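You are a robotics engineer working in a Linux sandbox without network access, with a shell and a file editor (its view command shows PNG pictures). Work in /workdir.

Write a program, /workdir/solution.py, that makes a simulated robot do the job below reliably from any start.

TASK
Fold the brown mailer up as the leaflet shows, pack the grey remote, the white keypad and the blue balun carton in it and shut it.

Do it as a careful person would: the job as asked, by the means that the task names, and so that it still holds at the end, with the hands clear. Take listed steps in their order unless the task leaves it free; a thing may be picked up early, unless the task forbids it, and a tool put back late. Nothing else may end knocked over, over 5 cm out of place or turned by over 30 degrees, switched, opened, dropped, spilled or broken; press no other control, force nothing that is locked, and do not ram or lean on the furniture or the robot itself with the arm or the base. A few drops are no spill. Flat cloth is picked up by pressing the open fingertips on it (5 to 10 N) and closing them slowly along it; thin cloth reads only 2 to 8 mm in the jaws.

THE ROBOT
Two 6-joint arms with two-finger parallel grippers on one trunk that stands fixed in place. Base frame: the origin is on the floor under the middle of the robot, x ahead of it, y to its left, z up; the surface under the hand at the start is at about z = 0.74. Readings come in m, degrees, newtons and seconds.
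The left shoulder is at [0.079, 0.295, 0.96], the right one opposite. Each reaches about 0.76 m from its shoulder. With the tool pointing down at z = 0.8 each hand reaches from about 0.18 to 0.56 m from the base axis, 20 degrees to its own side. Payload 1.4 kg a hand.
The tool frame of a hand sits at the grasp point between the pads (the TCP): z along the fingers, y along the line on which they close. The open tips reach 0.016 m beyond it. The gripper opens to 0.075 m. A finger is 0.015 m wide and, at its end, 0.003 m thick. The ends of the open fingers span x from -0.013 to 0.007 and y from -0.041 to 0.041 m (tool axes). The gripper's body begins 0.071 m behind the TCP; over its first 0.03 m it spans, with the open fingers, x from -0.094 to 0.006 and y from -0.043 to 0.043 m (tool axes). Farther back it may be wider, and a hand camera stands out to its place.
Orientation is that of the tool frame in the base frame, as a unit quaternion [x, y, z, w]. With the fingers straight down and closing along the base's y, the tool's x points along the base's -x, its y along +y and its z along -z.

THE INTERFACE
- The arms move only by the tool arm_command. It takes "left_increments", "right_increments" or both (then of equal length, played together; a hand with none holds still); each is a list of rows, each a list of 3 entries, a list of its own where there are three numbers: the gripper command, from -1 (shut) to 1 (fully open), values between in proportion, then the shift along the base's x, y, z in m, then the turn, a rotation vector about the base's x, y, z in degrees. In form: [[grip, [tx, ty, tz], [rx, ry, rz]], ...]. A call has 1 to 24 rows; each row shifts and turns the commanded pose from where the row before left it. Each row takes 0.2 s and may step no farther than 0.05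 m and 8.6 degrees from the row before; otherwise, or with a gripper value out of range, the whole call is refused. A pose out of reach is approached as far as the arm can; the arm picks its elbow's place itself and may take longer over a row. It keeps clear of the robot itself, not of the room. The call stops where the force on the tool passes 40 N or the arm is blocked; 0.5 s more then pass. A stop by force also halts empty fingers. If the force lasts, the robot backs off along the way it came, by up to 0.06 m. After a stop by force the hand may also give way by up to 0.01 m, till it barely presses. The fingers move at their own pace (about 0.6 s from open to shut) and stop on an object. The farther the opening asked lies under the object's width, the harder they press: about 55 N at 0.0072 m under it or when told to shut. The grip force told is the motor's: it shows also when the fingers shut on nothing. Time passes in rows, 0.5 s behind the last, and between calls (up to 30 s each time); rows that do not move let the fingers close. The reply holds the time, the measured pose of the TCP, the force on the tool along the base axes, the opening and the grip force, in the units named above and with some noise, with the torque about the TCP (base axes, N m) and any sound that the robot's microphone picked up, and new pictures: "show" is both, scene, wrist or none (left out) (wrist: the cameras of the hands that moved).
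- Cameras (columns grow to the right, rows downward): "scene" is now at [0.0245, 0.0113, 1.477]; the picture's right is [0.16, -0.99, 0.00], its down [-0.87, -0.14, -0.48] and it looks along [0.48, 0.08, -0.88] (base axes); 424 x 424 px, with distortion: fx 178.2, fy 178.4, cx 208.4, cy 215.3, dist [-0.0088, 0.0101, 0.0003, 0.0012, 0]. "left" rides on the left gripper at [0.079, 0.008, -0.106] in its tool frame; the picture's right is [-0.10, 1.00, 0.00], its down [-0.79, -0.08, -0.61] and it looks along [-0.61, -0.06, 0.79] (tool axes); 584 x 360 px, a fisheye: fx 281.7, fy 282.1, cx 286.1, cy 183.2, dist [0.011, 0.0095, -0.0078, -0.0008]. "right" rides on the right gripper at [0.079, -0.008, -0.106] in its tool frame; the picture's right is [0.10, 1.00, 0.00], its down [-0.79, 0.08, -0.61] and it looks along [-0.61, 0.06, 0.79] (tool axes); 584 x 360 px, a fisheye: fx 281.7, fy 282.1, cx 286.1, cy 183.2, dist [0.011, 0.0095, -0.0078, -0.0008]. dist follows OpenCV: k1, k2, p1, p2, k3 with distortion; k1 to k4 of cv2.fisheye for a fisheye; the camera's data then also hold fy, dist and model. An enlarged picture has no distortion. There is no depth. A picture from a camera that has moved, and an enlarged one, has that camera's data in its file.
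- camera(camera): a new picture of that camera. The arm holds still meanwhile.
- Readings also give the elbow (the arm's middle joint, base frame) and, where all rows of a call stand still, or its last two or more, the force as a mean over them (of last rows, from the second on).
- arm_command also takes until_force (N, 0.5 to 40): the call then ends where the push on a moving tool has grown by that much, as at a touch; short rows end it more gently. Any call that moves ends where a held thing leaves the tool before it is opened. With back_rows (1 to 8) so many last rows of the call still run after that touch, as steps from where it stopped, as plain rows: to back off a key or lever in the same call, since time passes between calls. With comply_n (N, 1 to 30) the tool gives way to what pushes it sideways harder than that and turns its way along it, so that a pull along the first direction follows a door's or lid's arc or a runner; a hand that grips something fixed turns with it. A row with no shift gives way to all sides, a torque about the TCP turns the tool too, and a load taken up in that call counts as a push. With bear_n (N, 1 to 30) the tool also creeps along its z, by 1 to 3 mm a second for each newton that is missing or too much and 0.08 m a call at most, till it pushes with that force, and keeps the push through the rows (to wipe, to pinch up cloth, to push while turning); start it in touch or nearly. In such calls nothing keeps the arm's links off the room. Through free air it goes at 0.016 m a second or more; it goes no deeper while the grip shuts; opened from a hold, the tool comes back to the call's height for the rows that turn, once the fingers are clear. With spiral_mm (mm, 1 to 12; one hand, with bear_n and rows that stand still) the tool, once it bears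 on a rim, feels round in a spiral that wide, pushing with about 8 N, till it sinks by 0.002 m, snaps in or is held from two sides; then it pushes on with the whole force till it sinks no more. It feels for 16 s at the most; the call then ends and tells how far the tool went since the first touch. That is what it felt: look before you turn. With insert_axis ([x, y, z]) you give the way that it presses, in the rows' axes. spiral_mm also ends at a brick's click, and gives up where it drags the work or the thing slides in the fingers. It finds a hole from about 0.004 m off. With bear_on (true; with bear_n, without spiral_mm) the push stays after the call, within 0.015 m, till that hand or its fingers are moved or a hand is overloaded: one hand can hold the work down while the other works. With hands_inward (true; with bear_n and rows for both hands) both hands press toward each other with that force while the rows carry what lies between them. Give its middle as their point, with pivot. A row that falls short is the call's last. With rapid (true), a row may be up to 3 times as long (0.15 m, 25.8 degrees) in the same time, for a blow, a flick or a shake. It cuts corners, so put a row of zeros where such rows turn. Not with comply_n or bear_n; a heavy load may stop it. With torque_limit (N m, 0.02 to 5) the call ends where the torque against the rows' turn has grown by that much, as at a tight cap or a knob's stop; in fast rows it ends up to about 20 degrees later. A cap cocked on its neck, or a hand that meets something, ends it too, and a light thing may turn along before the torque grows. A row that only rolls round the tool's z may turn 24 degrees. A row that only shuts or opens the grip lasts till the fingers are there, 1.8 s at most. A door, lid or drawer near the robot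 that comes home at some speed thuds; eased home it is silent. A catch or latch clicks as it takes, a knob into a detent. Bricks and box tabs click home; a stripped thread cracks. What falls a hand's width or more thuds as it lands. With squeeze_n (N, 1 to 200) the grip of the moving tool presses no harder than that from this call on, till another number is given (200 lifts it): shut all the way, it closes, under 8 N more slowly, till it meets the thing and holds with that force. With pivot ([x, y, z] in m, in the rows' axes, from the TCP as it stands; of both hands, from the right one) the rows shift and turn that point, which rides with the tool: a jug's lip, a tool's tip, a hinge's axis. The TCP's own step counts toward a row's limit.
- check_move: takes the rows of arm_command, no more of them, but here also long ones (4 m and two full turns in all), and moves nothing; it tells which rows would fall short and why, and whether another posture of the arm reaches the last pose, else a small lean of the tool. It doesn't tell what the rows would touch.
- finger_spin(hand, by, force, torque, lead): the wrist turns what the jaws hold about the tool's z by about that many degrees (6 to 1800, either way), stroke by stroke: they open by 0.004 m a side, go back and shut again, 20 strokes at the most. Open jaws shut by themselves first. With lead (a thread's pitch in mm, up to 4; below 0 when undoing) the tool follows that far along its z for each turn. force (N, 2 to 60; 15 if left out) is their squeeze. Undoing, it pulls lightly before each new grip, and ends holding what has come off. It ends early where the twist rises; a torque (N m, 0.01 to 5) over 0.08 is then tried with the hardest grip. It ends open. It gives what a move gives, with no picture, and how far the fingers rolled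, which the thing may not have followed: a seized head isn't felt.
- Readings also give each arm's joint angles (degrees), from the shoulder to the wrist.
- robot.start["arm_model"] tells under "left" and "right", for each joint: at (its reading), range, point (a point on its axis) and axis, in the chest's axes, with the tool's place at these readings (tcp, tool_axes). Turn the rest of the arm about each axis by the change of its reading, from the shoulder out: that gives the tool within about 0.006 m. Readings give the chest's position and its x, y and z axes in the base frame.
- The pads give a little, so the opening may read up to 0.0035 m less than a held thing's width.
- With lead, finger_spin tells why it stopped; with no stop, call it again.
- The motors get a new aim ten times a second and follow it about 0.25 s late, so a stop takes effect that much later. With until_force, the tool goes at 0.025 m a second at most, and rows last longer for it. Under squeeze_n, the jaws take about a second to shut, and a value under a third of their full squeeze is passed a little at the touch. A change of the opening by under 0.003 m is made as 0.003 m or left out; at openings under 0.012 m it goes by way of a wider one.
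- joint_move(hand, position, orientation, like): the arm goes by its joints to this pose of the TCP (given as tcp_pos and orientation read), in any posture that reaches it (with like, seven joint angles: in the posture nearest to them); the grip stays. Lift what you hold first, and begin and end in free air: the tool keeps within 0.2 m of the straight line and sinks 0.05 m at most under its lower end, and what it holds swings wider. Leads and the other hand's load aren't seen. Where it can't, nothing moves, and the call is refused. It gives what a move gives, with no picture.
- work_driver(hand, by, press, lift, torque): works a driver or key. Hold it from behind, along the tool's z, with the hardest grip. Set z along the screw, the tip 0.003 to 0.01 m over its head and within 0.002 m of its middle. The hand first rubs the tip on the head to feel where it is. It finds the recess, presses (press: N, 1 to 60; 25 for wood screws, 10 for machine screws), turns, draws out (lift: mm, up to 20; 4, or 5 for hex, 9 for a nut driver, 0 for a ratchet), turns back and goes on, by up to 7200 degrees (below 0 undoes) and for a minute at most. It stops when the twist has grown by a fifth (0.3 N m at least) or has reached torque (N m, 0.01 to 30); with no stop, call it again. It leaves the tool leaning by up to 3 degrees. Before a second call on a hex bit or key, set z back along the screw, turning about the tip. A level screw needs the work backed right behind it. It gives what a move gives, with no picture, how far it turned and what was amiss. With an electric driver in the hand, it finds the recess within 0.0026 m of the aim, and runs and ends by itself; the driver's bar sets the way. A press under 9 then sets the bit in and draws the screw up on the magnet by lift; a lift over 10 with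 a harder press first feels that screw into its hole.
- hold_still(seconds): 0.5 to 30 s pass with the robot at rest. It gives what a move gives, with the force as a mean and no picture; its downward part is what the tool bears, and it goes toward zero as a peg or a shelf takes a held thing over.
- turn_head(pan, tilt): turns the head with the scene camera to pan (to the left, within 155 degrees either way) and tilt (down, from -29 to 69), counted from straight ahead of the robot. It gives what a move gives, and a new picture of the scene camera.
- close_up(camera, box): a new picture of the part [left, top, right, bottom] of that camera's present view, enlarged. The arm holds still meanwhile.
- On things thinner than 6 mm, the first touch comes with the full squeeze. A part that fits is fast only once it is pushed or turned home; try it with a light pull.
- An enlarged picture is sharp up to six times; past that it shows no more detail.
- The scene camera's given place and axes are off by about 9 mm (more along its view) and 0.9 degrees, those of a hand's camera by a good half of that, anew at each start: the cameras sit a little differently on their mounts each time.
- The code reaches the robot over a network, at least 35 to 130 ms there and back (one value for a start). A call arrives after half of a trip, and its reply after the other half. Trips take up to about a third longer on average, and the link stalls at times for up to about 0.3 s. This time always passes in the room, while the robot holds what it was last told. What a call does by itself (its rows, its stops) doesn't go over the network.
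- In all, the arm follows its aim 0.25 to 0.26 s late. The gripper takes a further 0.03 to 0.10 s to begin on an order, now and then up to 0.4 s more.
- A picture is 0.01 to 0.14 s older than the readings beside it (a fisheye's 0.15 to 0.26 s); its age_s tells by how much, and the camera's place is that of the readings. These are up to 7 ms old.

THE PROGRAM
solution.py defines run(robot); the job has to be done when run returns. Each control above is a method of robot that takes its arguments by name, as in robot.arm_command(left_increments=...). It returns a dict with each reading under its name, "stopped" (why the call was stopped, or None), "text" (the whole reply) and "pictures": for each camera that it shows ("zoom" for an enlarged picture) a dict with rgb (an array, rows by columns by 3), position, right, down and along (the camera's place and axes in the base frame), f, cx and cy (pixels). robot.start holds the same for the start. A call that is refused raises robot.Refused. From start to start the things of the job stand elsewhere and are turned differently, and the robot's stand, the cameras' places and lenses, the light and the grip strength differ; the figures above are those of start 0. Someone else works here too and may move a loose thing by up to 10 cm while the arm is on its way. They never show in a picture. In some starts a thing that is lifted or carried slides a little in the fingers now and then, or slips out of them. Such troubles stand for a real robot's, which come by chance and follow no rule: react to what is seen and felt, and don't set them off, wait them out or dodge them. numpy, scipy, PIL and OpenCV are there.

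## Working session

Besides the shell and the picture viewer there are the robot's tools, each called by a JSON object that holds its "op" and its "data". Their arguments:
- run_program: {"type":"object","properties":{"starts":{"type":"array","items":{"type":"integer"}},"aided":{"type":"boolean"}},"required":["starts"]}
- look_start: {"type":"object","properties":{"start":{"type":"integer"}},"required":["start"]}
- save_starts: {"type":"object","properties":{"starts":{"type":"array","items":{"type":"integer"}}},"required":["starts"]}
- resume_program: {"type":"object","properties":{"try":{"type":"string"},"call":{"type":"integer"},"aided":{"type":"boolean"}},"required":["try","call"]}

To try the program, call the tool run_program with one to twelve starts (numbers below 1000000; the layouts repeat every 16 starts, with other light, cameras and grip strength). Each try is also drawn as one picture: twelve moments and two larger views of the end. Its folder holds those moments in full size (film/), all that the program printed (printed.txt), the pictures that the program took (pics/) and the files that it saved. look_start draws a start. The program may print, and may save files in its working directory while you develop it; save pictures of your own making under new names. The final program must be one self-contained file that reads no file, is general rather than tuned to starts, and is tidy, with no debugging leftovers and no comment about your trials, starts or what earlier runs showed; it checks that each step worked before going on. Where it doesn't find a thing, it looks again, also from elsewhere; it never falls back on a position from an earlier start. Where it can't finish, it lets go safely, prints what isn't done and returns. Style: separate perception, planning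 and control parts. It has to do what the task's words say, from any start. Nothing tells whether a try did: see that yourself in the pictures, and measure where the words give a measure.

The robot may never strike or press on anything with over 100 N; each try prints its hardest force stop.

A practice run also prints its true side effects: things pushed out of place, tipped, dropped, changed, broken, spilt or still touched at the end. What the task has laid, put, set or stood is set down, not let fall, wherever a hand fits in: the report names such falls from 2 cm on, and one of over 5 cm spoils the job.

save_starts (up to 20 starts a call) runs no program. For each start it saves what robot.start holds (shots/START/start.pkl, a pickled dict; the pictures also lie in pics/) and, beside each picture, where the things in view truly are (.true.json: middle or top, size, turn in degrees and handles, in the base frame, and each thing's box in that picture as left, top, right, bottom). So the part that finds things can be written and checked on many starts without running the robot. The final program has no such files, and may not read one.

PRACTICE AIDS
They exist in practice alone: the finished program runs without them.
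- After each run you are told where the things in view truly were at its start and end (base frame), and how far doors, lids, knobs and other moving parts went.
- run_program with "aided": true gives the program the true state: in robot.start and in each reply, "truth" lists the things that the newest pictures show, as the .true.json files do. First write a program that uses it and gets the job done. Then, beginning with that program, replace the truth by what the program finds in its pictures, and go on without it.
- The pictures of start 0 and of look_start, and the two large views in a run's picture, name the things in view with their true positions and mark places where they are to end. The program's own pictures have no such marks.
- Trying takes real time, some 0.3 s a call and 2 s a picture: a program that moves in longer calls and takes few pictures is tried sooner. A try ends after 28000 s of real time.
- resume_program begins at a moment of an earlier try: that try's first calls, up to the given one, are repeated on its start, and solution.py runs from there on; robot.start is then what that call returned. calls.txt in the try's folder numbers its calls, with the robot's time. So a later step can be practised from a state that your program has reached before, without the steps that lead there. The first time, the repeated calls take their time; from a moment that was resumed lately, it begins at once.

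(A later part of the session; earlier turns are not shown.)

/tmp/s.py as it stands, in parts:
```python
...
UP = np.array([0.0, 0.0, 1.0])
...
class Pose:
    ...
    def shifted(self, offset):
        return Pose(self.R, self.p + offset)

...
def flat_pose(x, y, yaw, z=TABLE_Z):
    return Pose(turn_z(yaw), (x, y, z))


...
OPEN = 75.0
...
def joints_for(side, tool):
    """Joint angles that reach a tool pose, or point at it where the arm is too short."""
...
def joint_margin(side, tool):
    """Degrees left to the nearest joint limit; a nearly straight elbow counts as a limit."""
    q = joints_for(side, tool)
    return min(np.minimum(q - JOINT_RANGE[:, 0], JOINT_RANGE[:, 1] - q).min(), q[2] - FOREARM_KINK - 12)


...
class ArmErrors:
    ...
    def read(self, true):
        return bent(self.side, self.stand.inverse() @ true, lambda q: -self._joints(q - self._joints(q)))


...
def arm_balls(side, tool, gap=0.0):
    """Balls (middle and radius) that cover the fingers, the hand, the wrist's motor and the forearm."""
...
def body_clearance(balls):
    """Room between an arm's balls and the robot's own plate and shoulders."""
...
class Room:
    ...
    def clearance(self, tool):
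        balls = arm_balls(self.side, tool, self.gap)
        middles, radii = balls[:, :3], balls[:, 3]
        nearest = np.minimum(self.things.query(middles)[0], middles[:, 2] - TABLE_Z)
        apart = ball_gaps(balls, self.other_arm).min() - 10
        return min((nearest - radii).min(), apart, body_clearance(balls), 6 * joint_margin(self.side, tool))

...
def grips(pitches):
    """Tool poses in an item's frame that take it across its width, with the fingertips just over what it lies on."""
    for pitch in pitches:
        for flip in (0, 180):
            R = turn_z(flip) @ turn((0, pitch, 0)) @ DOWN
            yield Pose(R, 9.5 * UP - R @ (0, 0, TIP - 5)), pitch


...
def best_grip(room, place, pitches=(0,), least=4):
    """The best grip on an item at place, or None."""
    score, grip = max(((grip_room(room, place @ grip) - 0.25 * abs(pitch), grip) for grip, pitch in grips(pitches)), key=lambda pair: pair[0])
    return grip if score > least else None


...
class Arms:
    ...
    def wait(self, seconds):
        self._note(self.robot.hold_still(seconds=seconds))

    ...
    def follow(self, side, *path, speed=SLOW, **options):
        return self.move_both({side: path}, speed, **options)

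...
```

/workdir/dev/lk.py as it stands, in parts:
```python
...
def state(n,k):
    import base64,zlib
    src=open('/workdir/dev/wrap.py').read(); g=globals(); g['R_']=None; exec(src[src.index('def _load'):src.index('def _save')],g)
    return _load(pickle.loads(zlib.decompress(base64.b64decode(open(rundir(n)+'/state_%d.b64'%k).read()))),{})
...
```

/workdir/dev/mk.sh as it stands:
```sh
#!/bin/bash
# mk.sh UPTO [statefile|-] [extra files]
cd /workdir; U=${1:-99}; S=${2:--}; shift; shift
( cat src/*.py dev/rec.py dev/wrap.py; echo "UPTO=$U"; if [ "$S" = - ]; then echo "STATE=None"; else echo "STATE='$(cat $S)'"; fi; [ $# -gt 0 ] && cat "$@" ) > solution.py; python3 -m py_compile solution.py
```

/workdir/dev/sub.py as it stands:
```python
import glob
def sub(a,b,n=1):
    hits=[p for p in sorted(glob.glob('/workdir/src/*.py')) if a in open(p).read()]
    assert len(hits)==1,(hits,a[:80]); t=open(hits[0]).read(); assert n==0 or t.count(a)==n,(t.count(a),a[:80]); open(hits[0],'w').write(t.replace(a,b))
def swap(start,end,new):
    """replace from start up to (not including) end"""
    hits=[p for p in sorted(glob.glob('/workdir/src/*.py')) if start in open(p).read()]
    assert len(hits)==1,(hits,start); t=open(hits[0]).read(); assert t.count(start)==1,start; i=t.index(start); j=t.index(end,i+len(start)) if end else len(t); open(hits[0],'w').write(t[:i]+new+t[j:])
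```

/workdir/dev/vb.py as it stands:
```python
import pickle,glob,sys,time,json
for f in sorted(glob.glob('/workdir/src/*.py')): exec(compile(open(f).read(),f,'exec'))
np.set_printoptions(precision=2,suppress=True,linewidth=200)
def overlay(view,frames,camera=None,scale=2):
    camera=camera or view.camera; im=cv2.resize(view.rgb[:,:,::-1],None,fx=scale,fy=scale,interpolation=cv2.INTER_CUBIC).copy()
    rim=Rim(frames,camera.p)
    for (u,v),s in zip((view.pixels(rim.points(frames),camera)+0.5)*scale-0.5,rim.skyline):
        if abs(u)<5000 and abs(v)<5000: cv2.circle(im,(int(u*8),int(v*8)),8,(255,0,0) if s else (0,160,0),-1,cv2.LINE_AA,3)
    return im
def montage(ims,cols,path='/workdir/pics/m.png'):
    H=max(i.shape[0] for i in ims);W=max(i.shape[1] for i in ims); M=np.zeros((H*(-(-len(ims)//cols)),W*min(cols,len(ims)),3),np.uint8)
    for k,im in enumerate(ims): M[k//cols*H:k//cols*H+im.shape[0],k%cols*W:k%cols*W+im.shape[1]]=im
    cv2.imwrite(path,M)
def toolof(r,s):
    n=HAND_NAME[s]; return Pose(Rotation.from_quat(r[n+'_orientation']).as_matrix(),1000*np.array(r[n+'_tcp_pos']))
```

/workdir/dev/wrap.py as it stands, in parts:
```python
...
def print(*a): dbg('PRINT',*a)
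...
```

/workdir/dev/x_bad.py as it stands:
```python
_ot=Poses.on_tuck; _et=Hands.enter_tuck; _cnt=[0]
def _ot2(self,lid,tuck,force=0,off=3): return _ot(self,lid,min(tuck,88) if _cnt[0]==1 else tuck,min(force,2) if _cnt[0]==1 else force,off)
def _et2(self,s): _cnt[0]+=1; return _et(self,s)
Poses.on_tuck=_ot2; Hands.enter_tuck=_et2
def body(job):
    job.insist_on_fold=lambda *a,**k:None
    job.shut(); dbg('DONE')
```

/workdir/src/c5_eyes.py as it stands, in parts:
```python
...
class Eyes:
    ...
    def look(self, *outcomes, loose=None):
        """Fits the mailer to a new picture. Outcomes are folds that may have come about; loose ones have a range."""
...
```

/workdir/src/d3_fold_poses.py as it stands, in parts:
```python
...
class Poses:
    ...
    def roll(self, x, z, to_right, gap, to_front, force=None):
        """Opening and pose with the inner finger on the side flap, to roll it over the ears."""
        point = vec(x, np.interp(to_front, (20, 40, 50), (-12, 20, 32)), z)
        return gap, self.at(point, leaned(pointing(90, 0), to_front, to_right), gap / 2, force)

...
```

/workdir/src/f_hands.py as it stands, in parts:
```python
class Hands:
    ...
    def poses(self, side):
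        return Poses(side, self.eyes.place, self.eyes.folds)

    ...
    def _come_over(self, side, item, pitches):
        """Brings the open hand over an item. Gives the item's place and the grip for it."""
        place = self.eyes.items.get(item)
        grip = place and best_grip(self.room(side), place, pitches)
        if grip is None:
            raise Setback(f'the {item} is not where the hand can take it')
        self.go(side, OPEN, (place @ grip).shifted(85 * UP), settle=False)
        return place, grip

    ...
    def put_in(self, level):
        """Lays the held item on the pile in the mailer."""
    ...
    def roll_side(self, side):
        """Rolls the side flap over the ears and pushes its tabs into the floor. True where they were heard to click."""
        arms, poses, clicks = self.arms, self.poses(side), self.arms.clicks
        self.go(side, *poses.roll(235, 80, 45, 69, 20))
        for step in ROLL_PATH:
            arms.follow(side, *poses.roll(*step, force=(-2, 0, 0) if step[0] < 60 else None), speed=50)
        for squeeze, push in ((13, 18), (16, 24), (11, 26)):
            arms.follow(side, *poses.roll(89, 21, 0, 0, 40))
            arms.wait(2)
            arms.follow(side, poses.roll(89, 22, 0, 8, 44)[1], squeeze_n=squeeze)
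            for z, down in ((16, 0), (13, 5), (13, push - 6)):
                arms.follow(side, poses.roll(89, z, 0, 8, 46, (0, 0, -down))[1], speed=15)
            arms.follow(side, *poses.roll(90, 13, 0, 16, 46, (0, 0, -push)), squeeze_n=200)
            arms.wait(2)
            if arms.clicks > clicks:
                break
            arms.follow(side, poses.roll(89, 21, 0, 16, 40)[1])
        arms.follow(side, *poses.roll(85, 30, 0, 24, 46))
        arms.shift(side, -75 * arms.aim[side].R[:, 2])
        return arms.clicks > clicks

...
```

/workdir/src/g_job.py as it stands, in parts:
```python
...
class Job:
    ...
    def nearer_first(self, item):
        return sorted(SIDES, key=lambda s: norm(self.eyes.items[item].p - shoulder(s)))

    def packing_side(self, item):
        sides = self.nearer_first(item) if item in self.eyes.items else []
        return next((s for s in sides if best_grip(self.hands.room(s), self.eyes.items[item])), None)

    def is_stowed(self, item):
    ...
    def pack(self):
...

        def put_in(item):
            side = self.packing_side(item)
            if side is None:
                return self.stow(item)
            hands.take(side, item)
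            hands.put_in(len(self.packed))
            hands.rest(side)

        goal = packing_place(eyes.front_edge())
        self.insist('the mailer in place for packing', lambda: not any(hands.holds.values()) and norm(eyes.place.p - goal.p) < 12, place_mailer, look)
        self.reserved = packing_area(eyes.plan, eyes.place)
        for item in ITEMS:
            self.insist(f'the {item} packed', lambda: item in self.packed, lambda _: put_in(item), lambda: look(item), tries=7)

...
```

```bash
cd /workdir; sed -i 's/    job.insist_on_fold=lambda \*a,\*\*k:None//' dev/x_bad.py; dev/mk.sh 99 runs/109_start93/state_587.b64 dev/x_bad.py; cat src/d2_table_moves.py
```

```text
# ---------------------------------------------------------------------------
# Planning: moving the blank and the items about the table
# ---------------------------------------------------------------------------

WALLS_PLACE = flat_pose(446, 15, -62)
BACK_PLACE = flat_pose(434, 10, -61)
SIDES_PLACE = flat_pose(400, -10, -90)
TURNING_POINT = vec(390, 30, TABLE_Z)
BLANK_MIDDLE = vec(0, 20, 0)
FINGERTIP = vec(0, 0, TIP)


def packing_place(front_edge):
    return flat_pose(np.clip(front_edge + 80, 385, 410), -10, -90)


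def blank_is_placed(place):
    return norm(WALLS_PLACE.p - place.p) < 14 and abs(wrap(WALLS_PLACE.yaw - place.yaw)) < 5


def drag_stroke(place):
    """Shift and turn for the blank's next stroke. Wide turns are made in the middle of the table, where there is room."""
    swing, middle = wrap(WALLS_PLACE.yaw - place.yaw), place(BLANK_MIDDLE)
    shift = (TURNING_POINT if abs(swing) > 35 else WALLS_PLACE(BLANK_MIDDLE)) - middle
    if abs(swing) > 35 and norm(shift) > 70:
        swing = 0.0
    share = 1 / max(1, np.hypot(norm(shift) / 85, swing / 33))
    return share * shift * (1, 1, 0), share * swing


def dragged(place, shift, swing):
    middle = place(BLANK_MIDDLE)
    return Pose(turn_z(swing), middle + shift) @ place.shifted(-middle)


def on_card(points):
    """Whether all these points of the mailer's frame lie well on the flat blank."""
    round_them = (points[:, None, :2] + 14 * np.array([(1, 0), (-1, 0), (0, 1), (0, -1)])).reshape(-1, 2)
    return np.any([(round_them @ bounds[:, :2].T + bounds[:, 2]).max(1) < 3 for bounds in PANEL_BOUNDS], 0).all()


def pressing_path(side, points):
    """Poses that take the shut fingertips through points, as upright as the arm allows, and how much room that leaves."""
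    heading = atan2(*(points[-1] - shoulder(side))[1::-1])
    options = []
    for tilt in (0, 12, 24, 36, 48, -12):
        R = pointing(heading, tilt)
        poses = [Pose(R, point - R @ FINGERTIP) for point in points]
        room = min(min(2 * joint_margin(side, pose), body_clearance(arm_balls(side, pose))) for pose in poses[::6])
        options.append((poses, min(room, 25) - 0.2 * abs(tilt)))
    return max(options, key=lambda option: option[1])


def drag_paths(place, shift, swing, front_edge):
    """Each hand's path for a stroke. The fingers grip the card little better than the table does, so they press on
    panels that move much as a whole, and far apart."""
    stages = [dragged(place, share * shift, share * swing) for share in np.linspace(0, 1, 13)]
    options = {side: [] for side in SIDES}
    for _, _, _, outline in PANELS.values():
        corners = np.column_stack([outline, np.full(len(outline), CARD)])
        points = np.array([stage((corners.min(0) + corners.max(0)) / 2) for stage in stages])
        if np.ptp(outline, axis=0).min() > 30 and points[:, 0].min() > front_edge + 30:
            rubbing = np.linalg.norm(stages[-1](corners) - place(corners), axis=1).mean()
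            for side in SIDES:
                path, room = pressing_path(side, points)
                options[side].append((path, room, norm(points[-1] - points[0]), rubbing, arm_balls(side, path[0]), arm_balls(side, path[-1])))

    def merit(pair):
        paths, room, travel, rubbing, starts, ends = zip(*pair)
        apart = min(ball_gaps(*starts).min(), ball_gaps(*ends).min())
        span = norm(paths[0][0].p - paths[1][0].p)
        return min(*room, apart - 20) + 100 * sum(travel) / sum(rubbing) + 0.05 * min(span, 300)

    return {side: option[0] for side, option in zip(SIDES, max(product(*options.values()), key=merit))}


def patch(place, left, right, near, far):
    return place([(left, near, 0), (right, near, 0), (right, far, 0), (left, far, 0)])


def work_area(plan, place):
    """The cells of the table's plan that the mailer and the hands need, from the blank's present place on."""
    outlines = blank_outlines(place) + blank_outlines(WALLS_PLACE)
    while not blank_is_placed(place):
        place = dragged(place, *(part / 2 for part in drag_stroke(place)))
        outlines += blank_outlines(place)
    outlines += [patch(WALLS_PLACE, 45, 85, -150, -120), patch(WALLS_PLACE, -190, -140, 160, 190),
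                 patch(SIDES_PLACE, -275, 275, -50, 50), patch(SIDES_PLACE, -150, 150, -100, 100)]
    return plan.covered(outlines, 26)


def packing_area(plan, place):
    """The cells of the table's plan that the folded mailer covers or hides."""
    return plan.covered([patch(place, -HALF_WIDTH, HALF_WIDTH, -HALF_DEPTH, 250)], 60)


def footprint(item, margin=0.0):
    """Points of an item's outline and inside, in its own frame."""
    length, width = np.array(ITEMS[item]) / 2 + margin
    return np.array([(x, y, 0) for x in np.linspace(-length, length, 9) for y in np.linspace(-width, width, 5)])


def grips(pitches):
    """Tool poses in an item's frame that take it across its width, with the fingertips just over what it lies on."""
    for pitch in pitches:
        for flip in (0, 180):
            R = turn_z(flip) @ turn((0, pitch, 0)) @ DOWN
            yield Pose(R, 9.5 * UP - R @ (0, 0, TIP - 5)), pitch


def grip_room(room, tool):
    """How easily an arm comes down to a pose at an item; under 0 it cannot."""
    return min(room.clearance(tool.shifted(45 * UP)) - 4, 4 * joint_margin(room.side, tool), 2 * body_clearance(arm_balls(room.side, tool, OPEN)),
               4 * joint_margin(room.side, tool.shifted(90 * UP)), 20)


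def best_grip(room, place, pitches=(0,), least=4):
    """The best grip on an item at place, or None."""
    score, grip = max(((grip_room(room, place @ grip) - 0.25 * abs(pitch), grip) for grip, pitch in grips(pitches)), key=lambda pair: pair[0])
    return grip if score > least else None


def level_path(side, start, goal):
    """Poses that carry a level item from start to goal, turning it the way and at the time that suit the arm best."""
    swing, times = Pose(goal.R @ start.R.T).yaw, np.linspace(0, 1, 9)[1:-1]
    paths = [[Pose(turn_z(angle * t ** lag) @ start.R, start.p + t * (goal.p - start.p)) for t in times] + [goal]
             for angle in (swing, swing - 360 * np.sign(swing)) for lag in (3, 1, 0.4)]
    return max(paths, key=lambda path: min(12, *(joint_margin(side, pose) for pose in path)))


def free_places(item, plan, allowed, near):
    """Places for an item within the allowed cells: roomy ones near a point first."""
    space = cv2.distanceTransform(allowed.astype(np.uint8), cv2.DIST_L2, 5) * plan.cell
    middles, options = plan.xy[::4, ::4][allowed[::4, ::4]], []
    for yaw in range(0, 360, 20):
        clear = space[plan.cells(middles[:, None] + (footprint(item) @ turn_z(yaw).T)[:, :2])].min(1)
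        scores = 6 * np.minimum(clear, 16) - np.linalg.norm(middles - near, axis=1)
        options += [(score, *middle, yaw) for score, middle in zip(scores[clear > 4], middles[clear > 4])]
    return [flat_pose(x, y, yaw) for _, x, y, yaw in sorted(options, reverse=True)]


def stowing_place(places, room, grip, next_room, next_pitches):
    """The first of the places where one arm can put an item down and the next can take it again, or None."""
    def in_range(side, place):
        return 170 < norm((place.p - shoulder(side))[:2]) < 590

    for place in places:
        if in_range(room.side, place) and in_range(next_room.side, place) and joint_margin(room.side, place @ grip) > 6:
            if grip_room(room, place @ grip) > 14 and best_grip(next_room, place, next_pitches, 12):
                return place
    return None
```

{"op": "resume_program", "data": {"try": "109_start93", "call": 587, "aided": true}}

```text
start 93: the program ran to its end; ended at 1186 s after 53 calls; force stops 0; side effects: none; picture: runs/115_start93/film.png
truly, at the start (base frame, m): brown mailer middle [0.365, 0.071, 0.741], turned -107.0 degrees; grey remote middle [0.529, 0.445, 0.748], turned 85.0 degrees; brown mailer inside top [0.369, 0.069, 0.743], turned -107.0 degrees; white keypad middle [0.533, -0.254, 0.748], turned -65.0 degrees; blue balun carton middle [0.399, -0.394, 0.748], turned 171.0 degrees; brown mailer left outer wall middle [0.404, 0.197, 0.741], turned to -0.0 degrees (shut 90.0, open 0.0); brown mailer right inner wall middle [0.303, -0.125, 0.741], turned to 0.0 degrees (shut 90.0, open 0.0); brown mailer right wall top middle [0.314, -0.09, 0.741], turned to 0.0 degrees (shut 90.0, open 0.0); brown mailer left wall top middle [0.415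, 0.232, 0.741], turned to 0.0 degrees (shut 90.0, open 0.0); brown mailer right outer wall middle [0.325, -0.055, 0.741], turned to -0.0 degrees (shut 90.0, open 0.0); brown mailer left front ear middle [0.316, 0.212, 0.741], turned to -0.0 degrees (shut 90.0, open 0.0); brown mailer left inner wall middle [0.426, 0.266, 0.741], turned to 0.0 degrees (shut 90.0, open 0.0); brown mailer right back ear middle [0.413, -0.071, 0.741], turned to 0.0 degrees (shut 90.0, open 0.0); brown mailer left back ear middle [0.485, 0.159, 0.741], turned to 0.0 degrees (shut 90.0, open 0.0); brown mailer right front ear middle [0.244, -0.017, 0.741], turned to -0.0 degrees (shut 90.0, open 0.0); brown mailer front wall middle [0.279, 0.098, 0.741], turned to 0.0 degrees (shut 90.0, open 0.0)
truly, at the end (base frame, m): brown mailer middle [0.388, -0.016, 0.741], turned -99.0 degrees; brown mailer right wall top middle [0.373, -0.11, 0.809], turned to 89.5 degrees (shut 90.0, open 0.0); brown mailer right outer wall middle [0.373, -0.114, 0.775], turned to 89.6 degrees (shut 90.0, open 0.0); brown mailer right front ear middle [0.342, -0.105, 0.774], turned to 89.5 degrees (shut 90.0, open 0.0); brown mailer right inner wall middle [0.374, -0.107, 0.776], turned to 89.9 degrees (shut 90.0, open 0.0); brown mailer right lid wing middle [0.376, -0.1, 0.782], turned to 96.5 degrees (shut 90.0, open 0.0); brown mailer left wall top middle [0.403, 0.078, 0.809], turned to 88.7 degrees (shut 90.0, open 0.0); brown mailer left front ear middle [0.371, 0.083, 0.774], turned to 89.5 degrees (shut 90.0, open 0.0); brown mailer left outer wall middle [0.403, 0.081, 0.775], turned to 89.6 degrees (shut 90.0, open 0.0); brown mailer left inner wall middle [0.402, 0.074, 0.776], turned to 90.7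 degrees (shut 90.0, open 0.0); brown mailer left lid wing middle [0.402, 0.067, 0.782], turned to 94.9 degrees (shut 90.0, open 0.0); emitter middle [0.438, -0.58, 0.763], turned -90.0 degrees; brown mailer lid middle [0.388, -0.016, 0.806], turned to 91.2 degrees (shut 90.0, open 0.0); ribbed block middle [0.438, -0.58, 0.748], turned -90.0 degrees; brown mailer front wall middle [0.332, -0.008, 0.775], turned to 89.4 degrees (shut 90.0, open 0.0); brown mailer tuck flap middle [0.335, -0.008, 0.774], turned to 88.4 degrees (shut 90.0, open 0.0)
truly, parts that move: brown mailer left outer wall turns from 90 (shut) to 0 (open) degrees: -0 at the start, -0 to 89.6 on the way, 89.6 at the end; brown mailer right inner wall turns from 90 (shut) to 0 (open) degrees: 0 at the start, 0 to 89.9 on the way, 89.9 at the end; brown mailer right wall top turns from 90 (shut) to 0 (open) degrees: 0 at the start, 0 to 89.5 on the way, 89.5 at the end; brown mailer left wall top turns from 90 (shut) to 0 (open) degrees: 0 at the start, 0 to 88.8 on the way, 88.7 at the end; brown mailer right outer wall turns from 90 (shut) to 0 (open) degrees: -0 at the start, -0 to 89.6 on the way, 89.6 at the end; brown mailer left front ear turns from 90 (shut) to 0 (open) degrees: -0 at the start, -0 to 89.5 on the way, 89.5 at the end; brown mailer left inner wall turns from 90 (shut) to 0 (open) degrees: 0 at the start, 0 to 90.7 on the way, 90.7 at the end; brown mailer right back ear turns from 90 (shut) to 0 (open) degrees: 0 at the start, 0 to 0 on the way, 0 at the end
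```

```bash
cd /workdir; cut -c1-150 runs/115_start93/log.txt
```

```text
-- the lid shut #587
> enter_tuck 1 #587-602 t1098 
  look #604  (410,-11,-88) q0.99 err -2,-2,0.9 lid=90/73 tuck=88/77
  look #606  (413,-12,-88) q0.99 err -1,1,0.9 lid=75/73 tuck=76/77
  look #610  (397,-16,-89) q0.99 err -1,2,0.5 lid=90/45 tuck=88/77
  look #612  (396,-16,-91) q0.94 err -1,0,-0.6 lid=47/45 tuck=75/77
> enter_tuck 1 #612-627 t1146 
  look #629  (402,-16,-98) q0.97 err -1,1,0.5 lid=72/77 tuck=102/100
  look #631  (402,-15,-99) q1.00 err -2,0,0.4 lid=77/77 tuck=96/100
> press_lid 1 #631-633 t1170 
  look #637  (396,-20,-99) q1.00 err 0,1,0.5 lid=90/91 tuck=88/88
  look #639  (396,-19,-100) q0.97 err -1,0,-0.0 lid=90/91 tuck=81/88
DONE
```

```bash
cd /workdir; grep -n "carton" runs/109_start88/log.txt | head -12 | cut -c1-120; python3 - <<'E'
import sys
exec(open('/workdir/dev/lk.py').read().split("if __name__")[0])
k,job,*_=state('109_start88',408)
room=job.hands.room(1)
for pl in (flat_pose(500,-342,47),flat_pose(504,-340,47)):
  for g,p in grips((0,)):
    t=pl@g; print(pl.p,room.clearance(t.shifted(45*UP))-4,4*joint_margin(1,t),2*body_clearance(arm_balls(1,t,OPEN)),4*joint_margin(1,t.shifted(90*UP)),joints_for(1,t.shifted(90*UP)))
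print(job.eyes.fence[:,0].min(), sorted(set(job.eyes.fence[-100:,1])))
E
awk '/^-- the left wall locked/{f=1} /^-- the mailer in place/{f=0} f' runs/109_start108/log.txt | cut -c1-160
```

```text
5:  item #8 balun carton (484,-358,46) 
13:  item #54 balun carton (500,-342,47) err -1,0,-0
98:-- the balun carton packed #408
99:  item #411 balun carton (504,-340,47) err -5,2,-0
100:> take 1 balun carton #408-411 SETBACK the balun carton is not where the hand can take it
101:PRINT Setback, the balun carton packed: the balun carton is not where the hand can take it
105:  item #418 balun carton (500,-342,47) err -1,0,-0
106:  item #421 balun carton (504,-342,47) err -3,3,-0
107:> take 1 balun carton #418-421 SETBACK the balun carton is not where the hand can take it
108:PRINT Setback, the balun carton packed: the balun carton is not where the hand can take it
112:  item #428 balun carton (500,-342,47) err -1,0,-0
113:  item #431 balun carton (504,-340,47) err -5,2,-0
[ 500. -342.  740.] 7.714825305428448 144.98474971221577 492.72206986302206 83.95900529438518 [ -1.2   49.61  63.38  67.01  90.   -48.2 ]
[ 500. -342.  740.] -32.46677684247044 -18.977851228313625 465.6855032766583 -18.977851228313625 [-10.26  36.69  85.82  57.49  90.   122.74]
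[ 504. -340.  740.] 3.694413567001945 141.3783537705154 500.71388186208833 80.27365985440156 [ -0.95  50.74  61.33  67.93  90.   -47.95]
[ 504. -340.  740.] -34.65932814839891 -20.43955209893261 473.6855032766583 -20.43955209893261 [ -9.89  37.47  84.52  58.01  90.   123.11]
440.0 [np.float64(544.0)]
-- the left wall locked #352
> straighten_back -1 #352-360 t672 
  STOP 368 stopped in row 3 (left hand): the held thing left the tool; the commanded pose is now the 
  STOP 373 stopped in row 1 (left hand): the held thing left the tool; the commanded pose is now the 
  STOP 375 stopped in row 1 (left hand): the held thing left the tool; the commanded pose is now the 
  NOTE 381 heard : click, click
> roll_side -1 #360-385 t712 True
  look #387  (409,-18,-93) q0.97 err -1,0,-0.7 back=86/88 bearL=90/90? outerL=90/90 topL=88/84 innerL=92/96
-- the right outer folded #387
  look #391  (410,-19,-94) q0.97 err -0,2,-0.9 front=87/88? lid=4/2?
> pinch_wall -1 #391-396 t733 
> shift_mailer -1 (400,-10,-90) #396-397 t734 
  look #398  (398,-10,-90) q0.97 err -0,1,-0.7 lid=4/2
> raise_side 1 #398-409 t757 
  look #411  (399,4,-87) q0.82 err -1,2,-0.0 lid=3/2 outerR=96/78?
-- the right wall locked #411
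  STOP 428 stopped in row 1 (right hand): the held thing left the tool; the commanded pose is now the
  NOTE 433 heard : click, click
> roll_side 1 #411-438 t802 True
  look #440  (405,3,-86) q0.98 err -1,2,-0.4 lid=3/2 outerR=89/90? topR=88/90 innerR=92/89
```

```bash
cd /workdir; python3 dev/tr.py 109_start108 -1 374 385 floor 1 outerL topL innerL | cut -c1-150;  python3 dev/tr.py 109_start108 1 427 438 floor 1 outerR topR innerR | cut -c1-150; for r in 88 89 93 95 106 108; do grep -h "topL=88\|topR=88" runs/109_start$r/log.txt | grep -o "top[LR]=88/[0-9]*" | tr '\n' ' '; done; grep -n "STOP" runs/109_start108/log.txt | grep -v "held thing" | cut -c1-150
```

```text
374 arm_ [84. 20. 25.] gap16 F [-4.  2. -1.] outerL=90 topL=70 innerL=104 box 405 -12 -93  
375 arm_ [87. 20. 24.] gap12 F [-1.  1. -0.] outerL=90 topL=70 innerL=108 box 405 -12 -92 row 1 (left hand): the held thing  
376 arm_ [87. 20. 24.] gap8 F [ 7. -6.  4.] outerL=90 topL=70 innerL=110 box 407 -12 -92  
377 hold [87. 20. 23.] gap8 F [ 6. -5.  4.] outerL=90 topL=70 innerL=110 box 407 -12 -92  
378 arm_ [88. 21. 24.] gap9 F [-2.  2. -1.] outerL=90 topL=70 innerL=110 box 407 -12 -92  
379 arm_ [88. 29. 22.] gap9 F [ 1. -5. 12.] outerL=90 topL=70 innerL=110 box 412 -13 -93  
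380 arm_ [88. 29. 20.] gap9 F [-0. -8. 16.] outerL=90 topL=77 innerL=103 box 413 -14 -93  
381 arm_ [88. 30. 17.] gap9 F [ 2. -6. 15.] outerL=90 topL=80 innerL=101 box 413 -14 -93  click, click
382 arm_ [83. 28. 15.] gap16 F [-5.  0. 16.] outerL=90 topL=83 innerL=96 box 412 -14 -93  
383 hold [82. 28. 16.] gap16 F [-4. -0. 15.] outerL=90 topL=84 innerL=96 box 412 -14 -93  
384 arm_ [82. 28. 33.] gap24 F [ 0.  1. -4.] outerL=90 topL=84 innerL=96 box 408 -11 -92  
385 arm_ [ 85. -26.  85.] gap24 F [-2.  4. -2.] outerL=90 topL=84 innerL=96 box 408 -11 -92  
427 arm_ [86. 20. 23.] gap16 F [-2.  2. -1.] outerR=90 topR=71 innerR=101 box 400 10 -85  
428 arm_ [91. 21. 23.] gap12 F [-0. -0.  1.] outerR=90 topR=70 innerR=107 box 400 10 -85 row 1 (right hand): the held thing 
429 arm_ [90. 21. 22.] gap9 F [ 8. -5.  4.] outerR=90 topR=71 innerR=109 box 402 11 -86  
430 hold [90. 21. 22.] gap9 F [ 8. -4.  4.] outerR=90 topR=71 innerR=109 box 402 11 -86  
431 arm_ [91. 22. 23.] gap9 F [2. 2. 3.] outerR=90 topR=71 innerR=109 box 402 11 -85  
432 arm_ [92. 27. 21.] gap9 F [ 3. -7. 14.] outerR=90 topR=72 innerR=108 box 405 12 -85  
433 arm_ [91. 29. 17.] gap9 F [  5. -12.  20.] outerR=90 topR=80 innerR=100 box 406 12 -85  click, click
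434 arm_ [91. 29. 16.] gap9 F [-0. -4. 21.] outerR=90 topR=81 innerR=100 box 406 12 -84  
435 arm_ [86. 28. 15.] gap16 F [-5. -4. 23.] outerR=90 topR=90 innerR=89 box 405 13 -84  
436 hold [86. 28. 15.] gap16 F [-3. -5. 22.] outerR=90 topR=90 innerR=89 box 405 13 -84  
437 arm_ [82. 27. 32.] gap24 F [ 1.  0. -4.] outerR=90 topR=90 innerR=89 box 402 10 -85  
438 arm_ [ 84. -26.  85.] gap24 F [-3.  4. -2.] outerR=90 topR=90 innerR=89 box 402 10 -85  
topL=88/91 topR=88/89 topL=88/87 topR=88/89 topL=88/90 topR=88/90 topL=88/89 topR=88/89 topL=88/91 topR=88/91 topL=88/84 topR=88/90 
```

```bash
cd /workdir; python3 - <<'E'
exec(open('/workdir/dev/sub.py').read())
sub('''            if arms.clicks > clicks:
                break
''','''            if arms.clicks > clicks:
                arms.follow(side, poses.roll(90, 13, 0, 16, 46, (0, 0, -25))[1], speed=15)
                arms.wait(1.5)
                break
''')
sub("def best_grip(room, place, pitches=(0,), least=4):","def best_grip(room, place, pitches=(0,), least=6):")
sub("grip = place and best_grip(self.room(side), place, pitches)","grip = place and best_grip(self.room(side), place, pitches, 0)")
sub('''    def packing_side(self, item):
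        sides = self.nearer_first(item) if item in self.eyes.items else []
        return next((s for s in sides if best_grip(self.hands.room(s), self.eyes.items[item])), None)
''','''    def packing_side(self, item, least):
        sides = self.nearer_first(item) if item in self.eyes.items else []
        return next((s for s in sides if best_grip(self.hands.room(s), self.eyes.items[item], least=least)), None)
''')
sub('''        def put_in(item):
            side = self.packing_side(item)''','''        def put_in(item, attempt):
            side = self.packing_side(item, min(6 + 2 * attempt, 11))''')
sub("lambda _: put_in(item), lambda: look(item), tries=7)","lambda n: put_in(item, n), lambda: look(item), tries=7)")
E
grep -n "packing_side" src/*.py | cut -c1-100; dev/mk.sh 99
```

```text
src/g_job.py:92:    def packing_side(self, item, least):
src/g_job.py:262:            side = self.packing_side(item, min(6 + 2 * attempt, 11))
```

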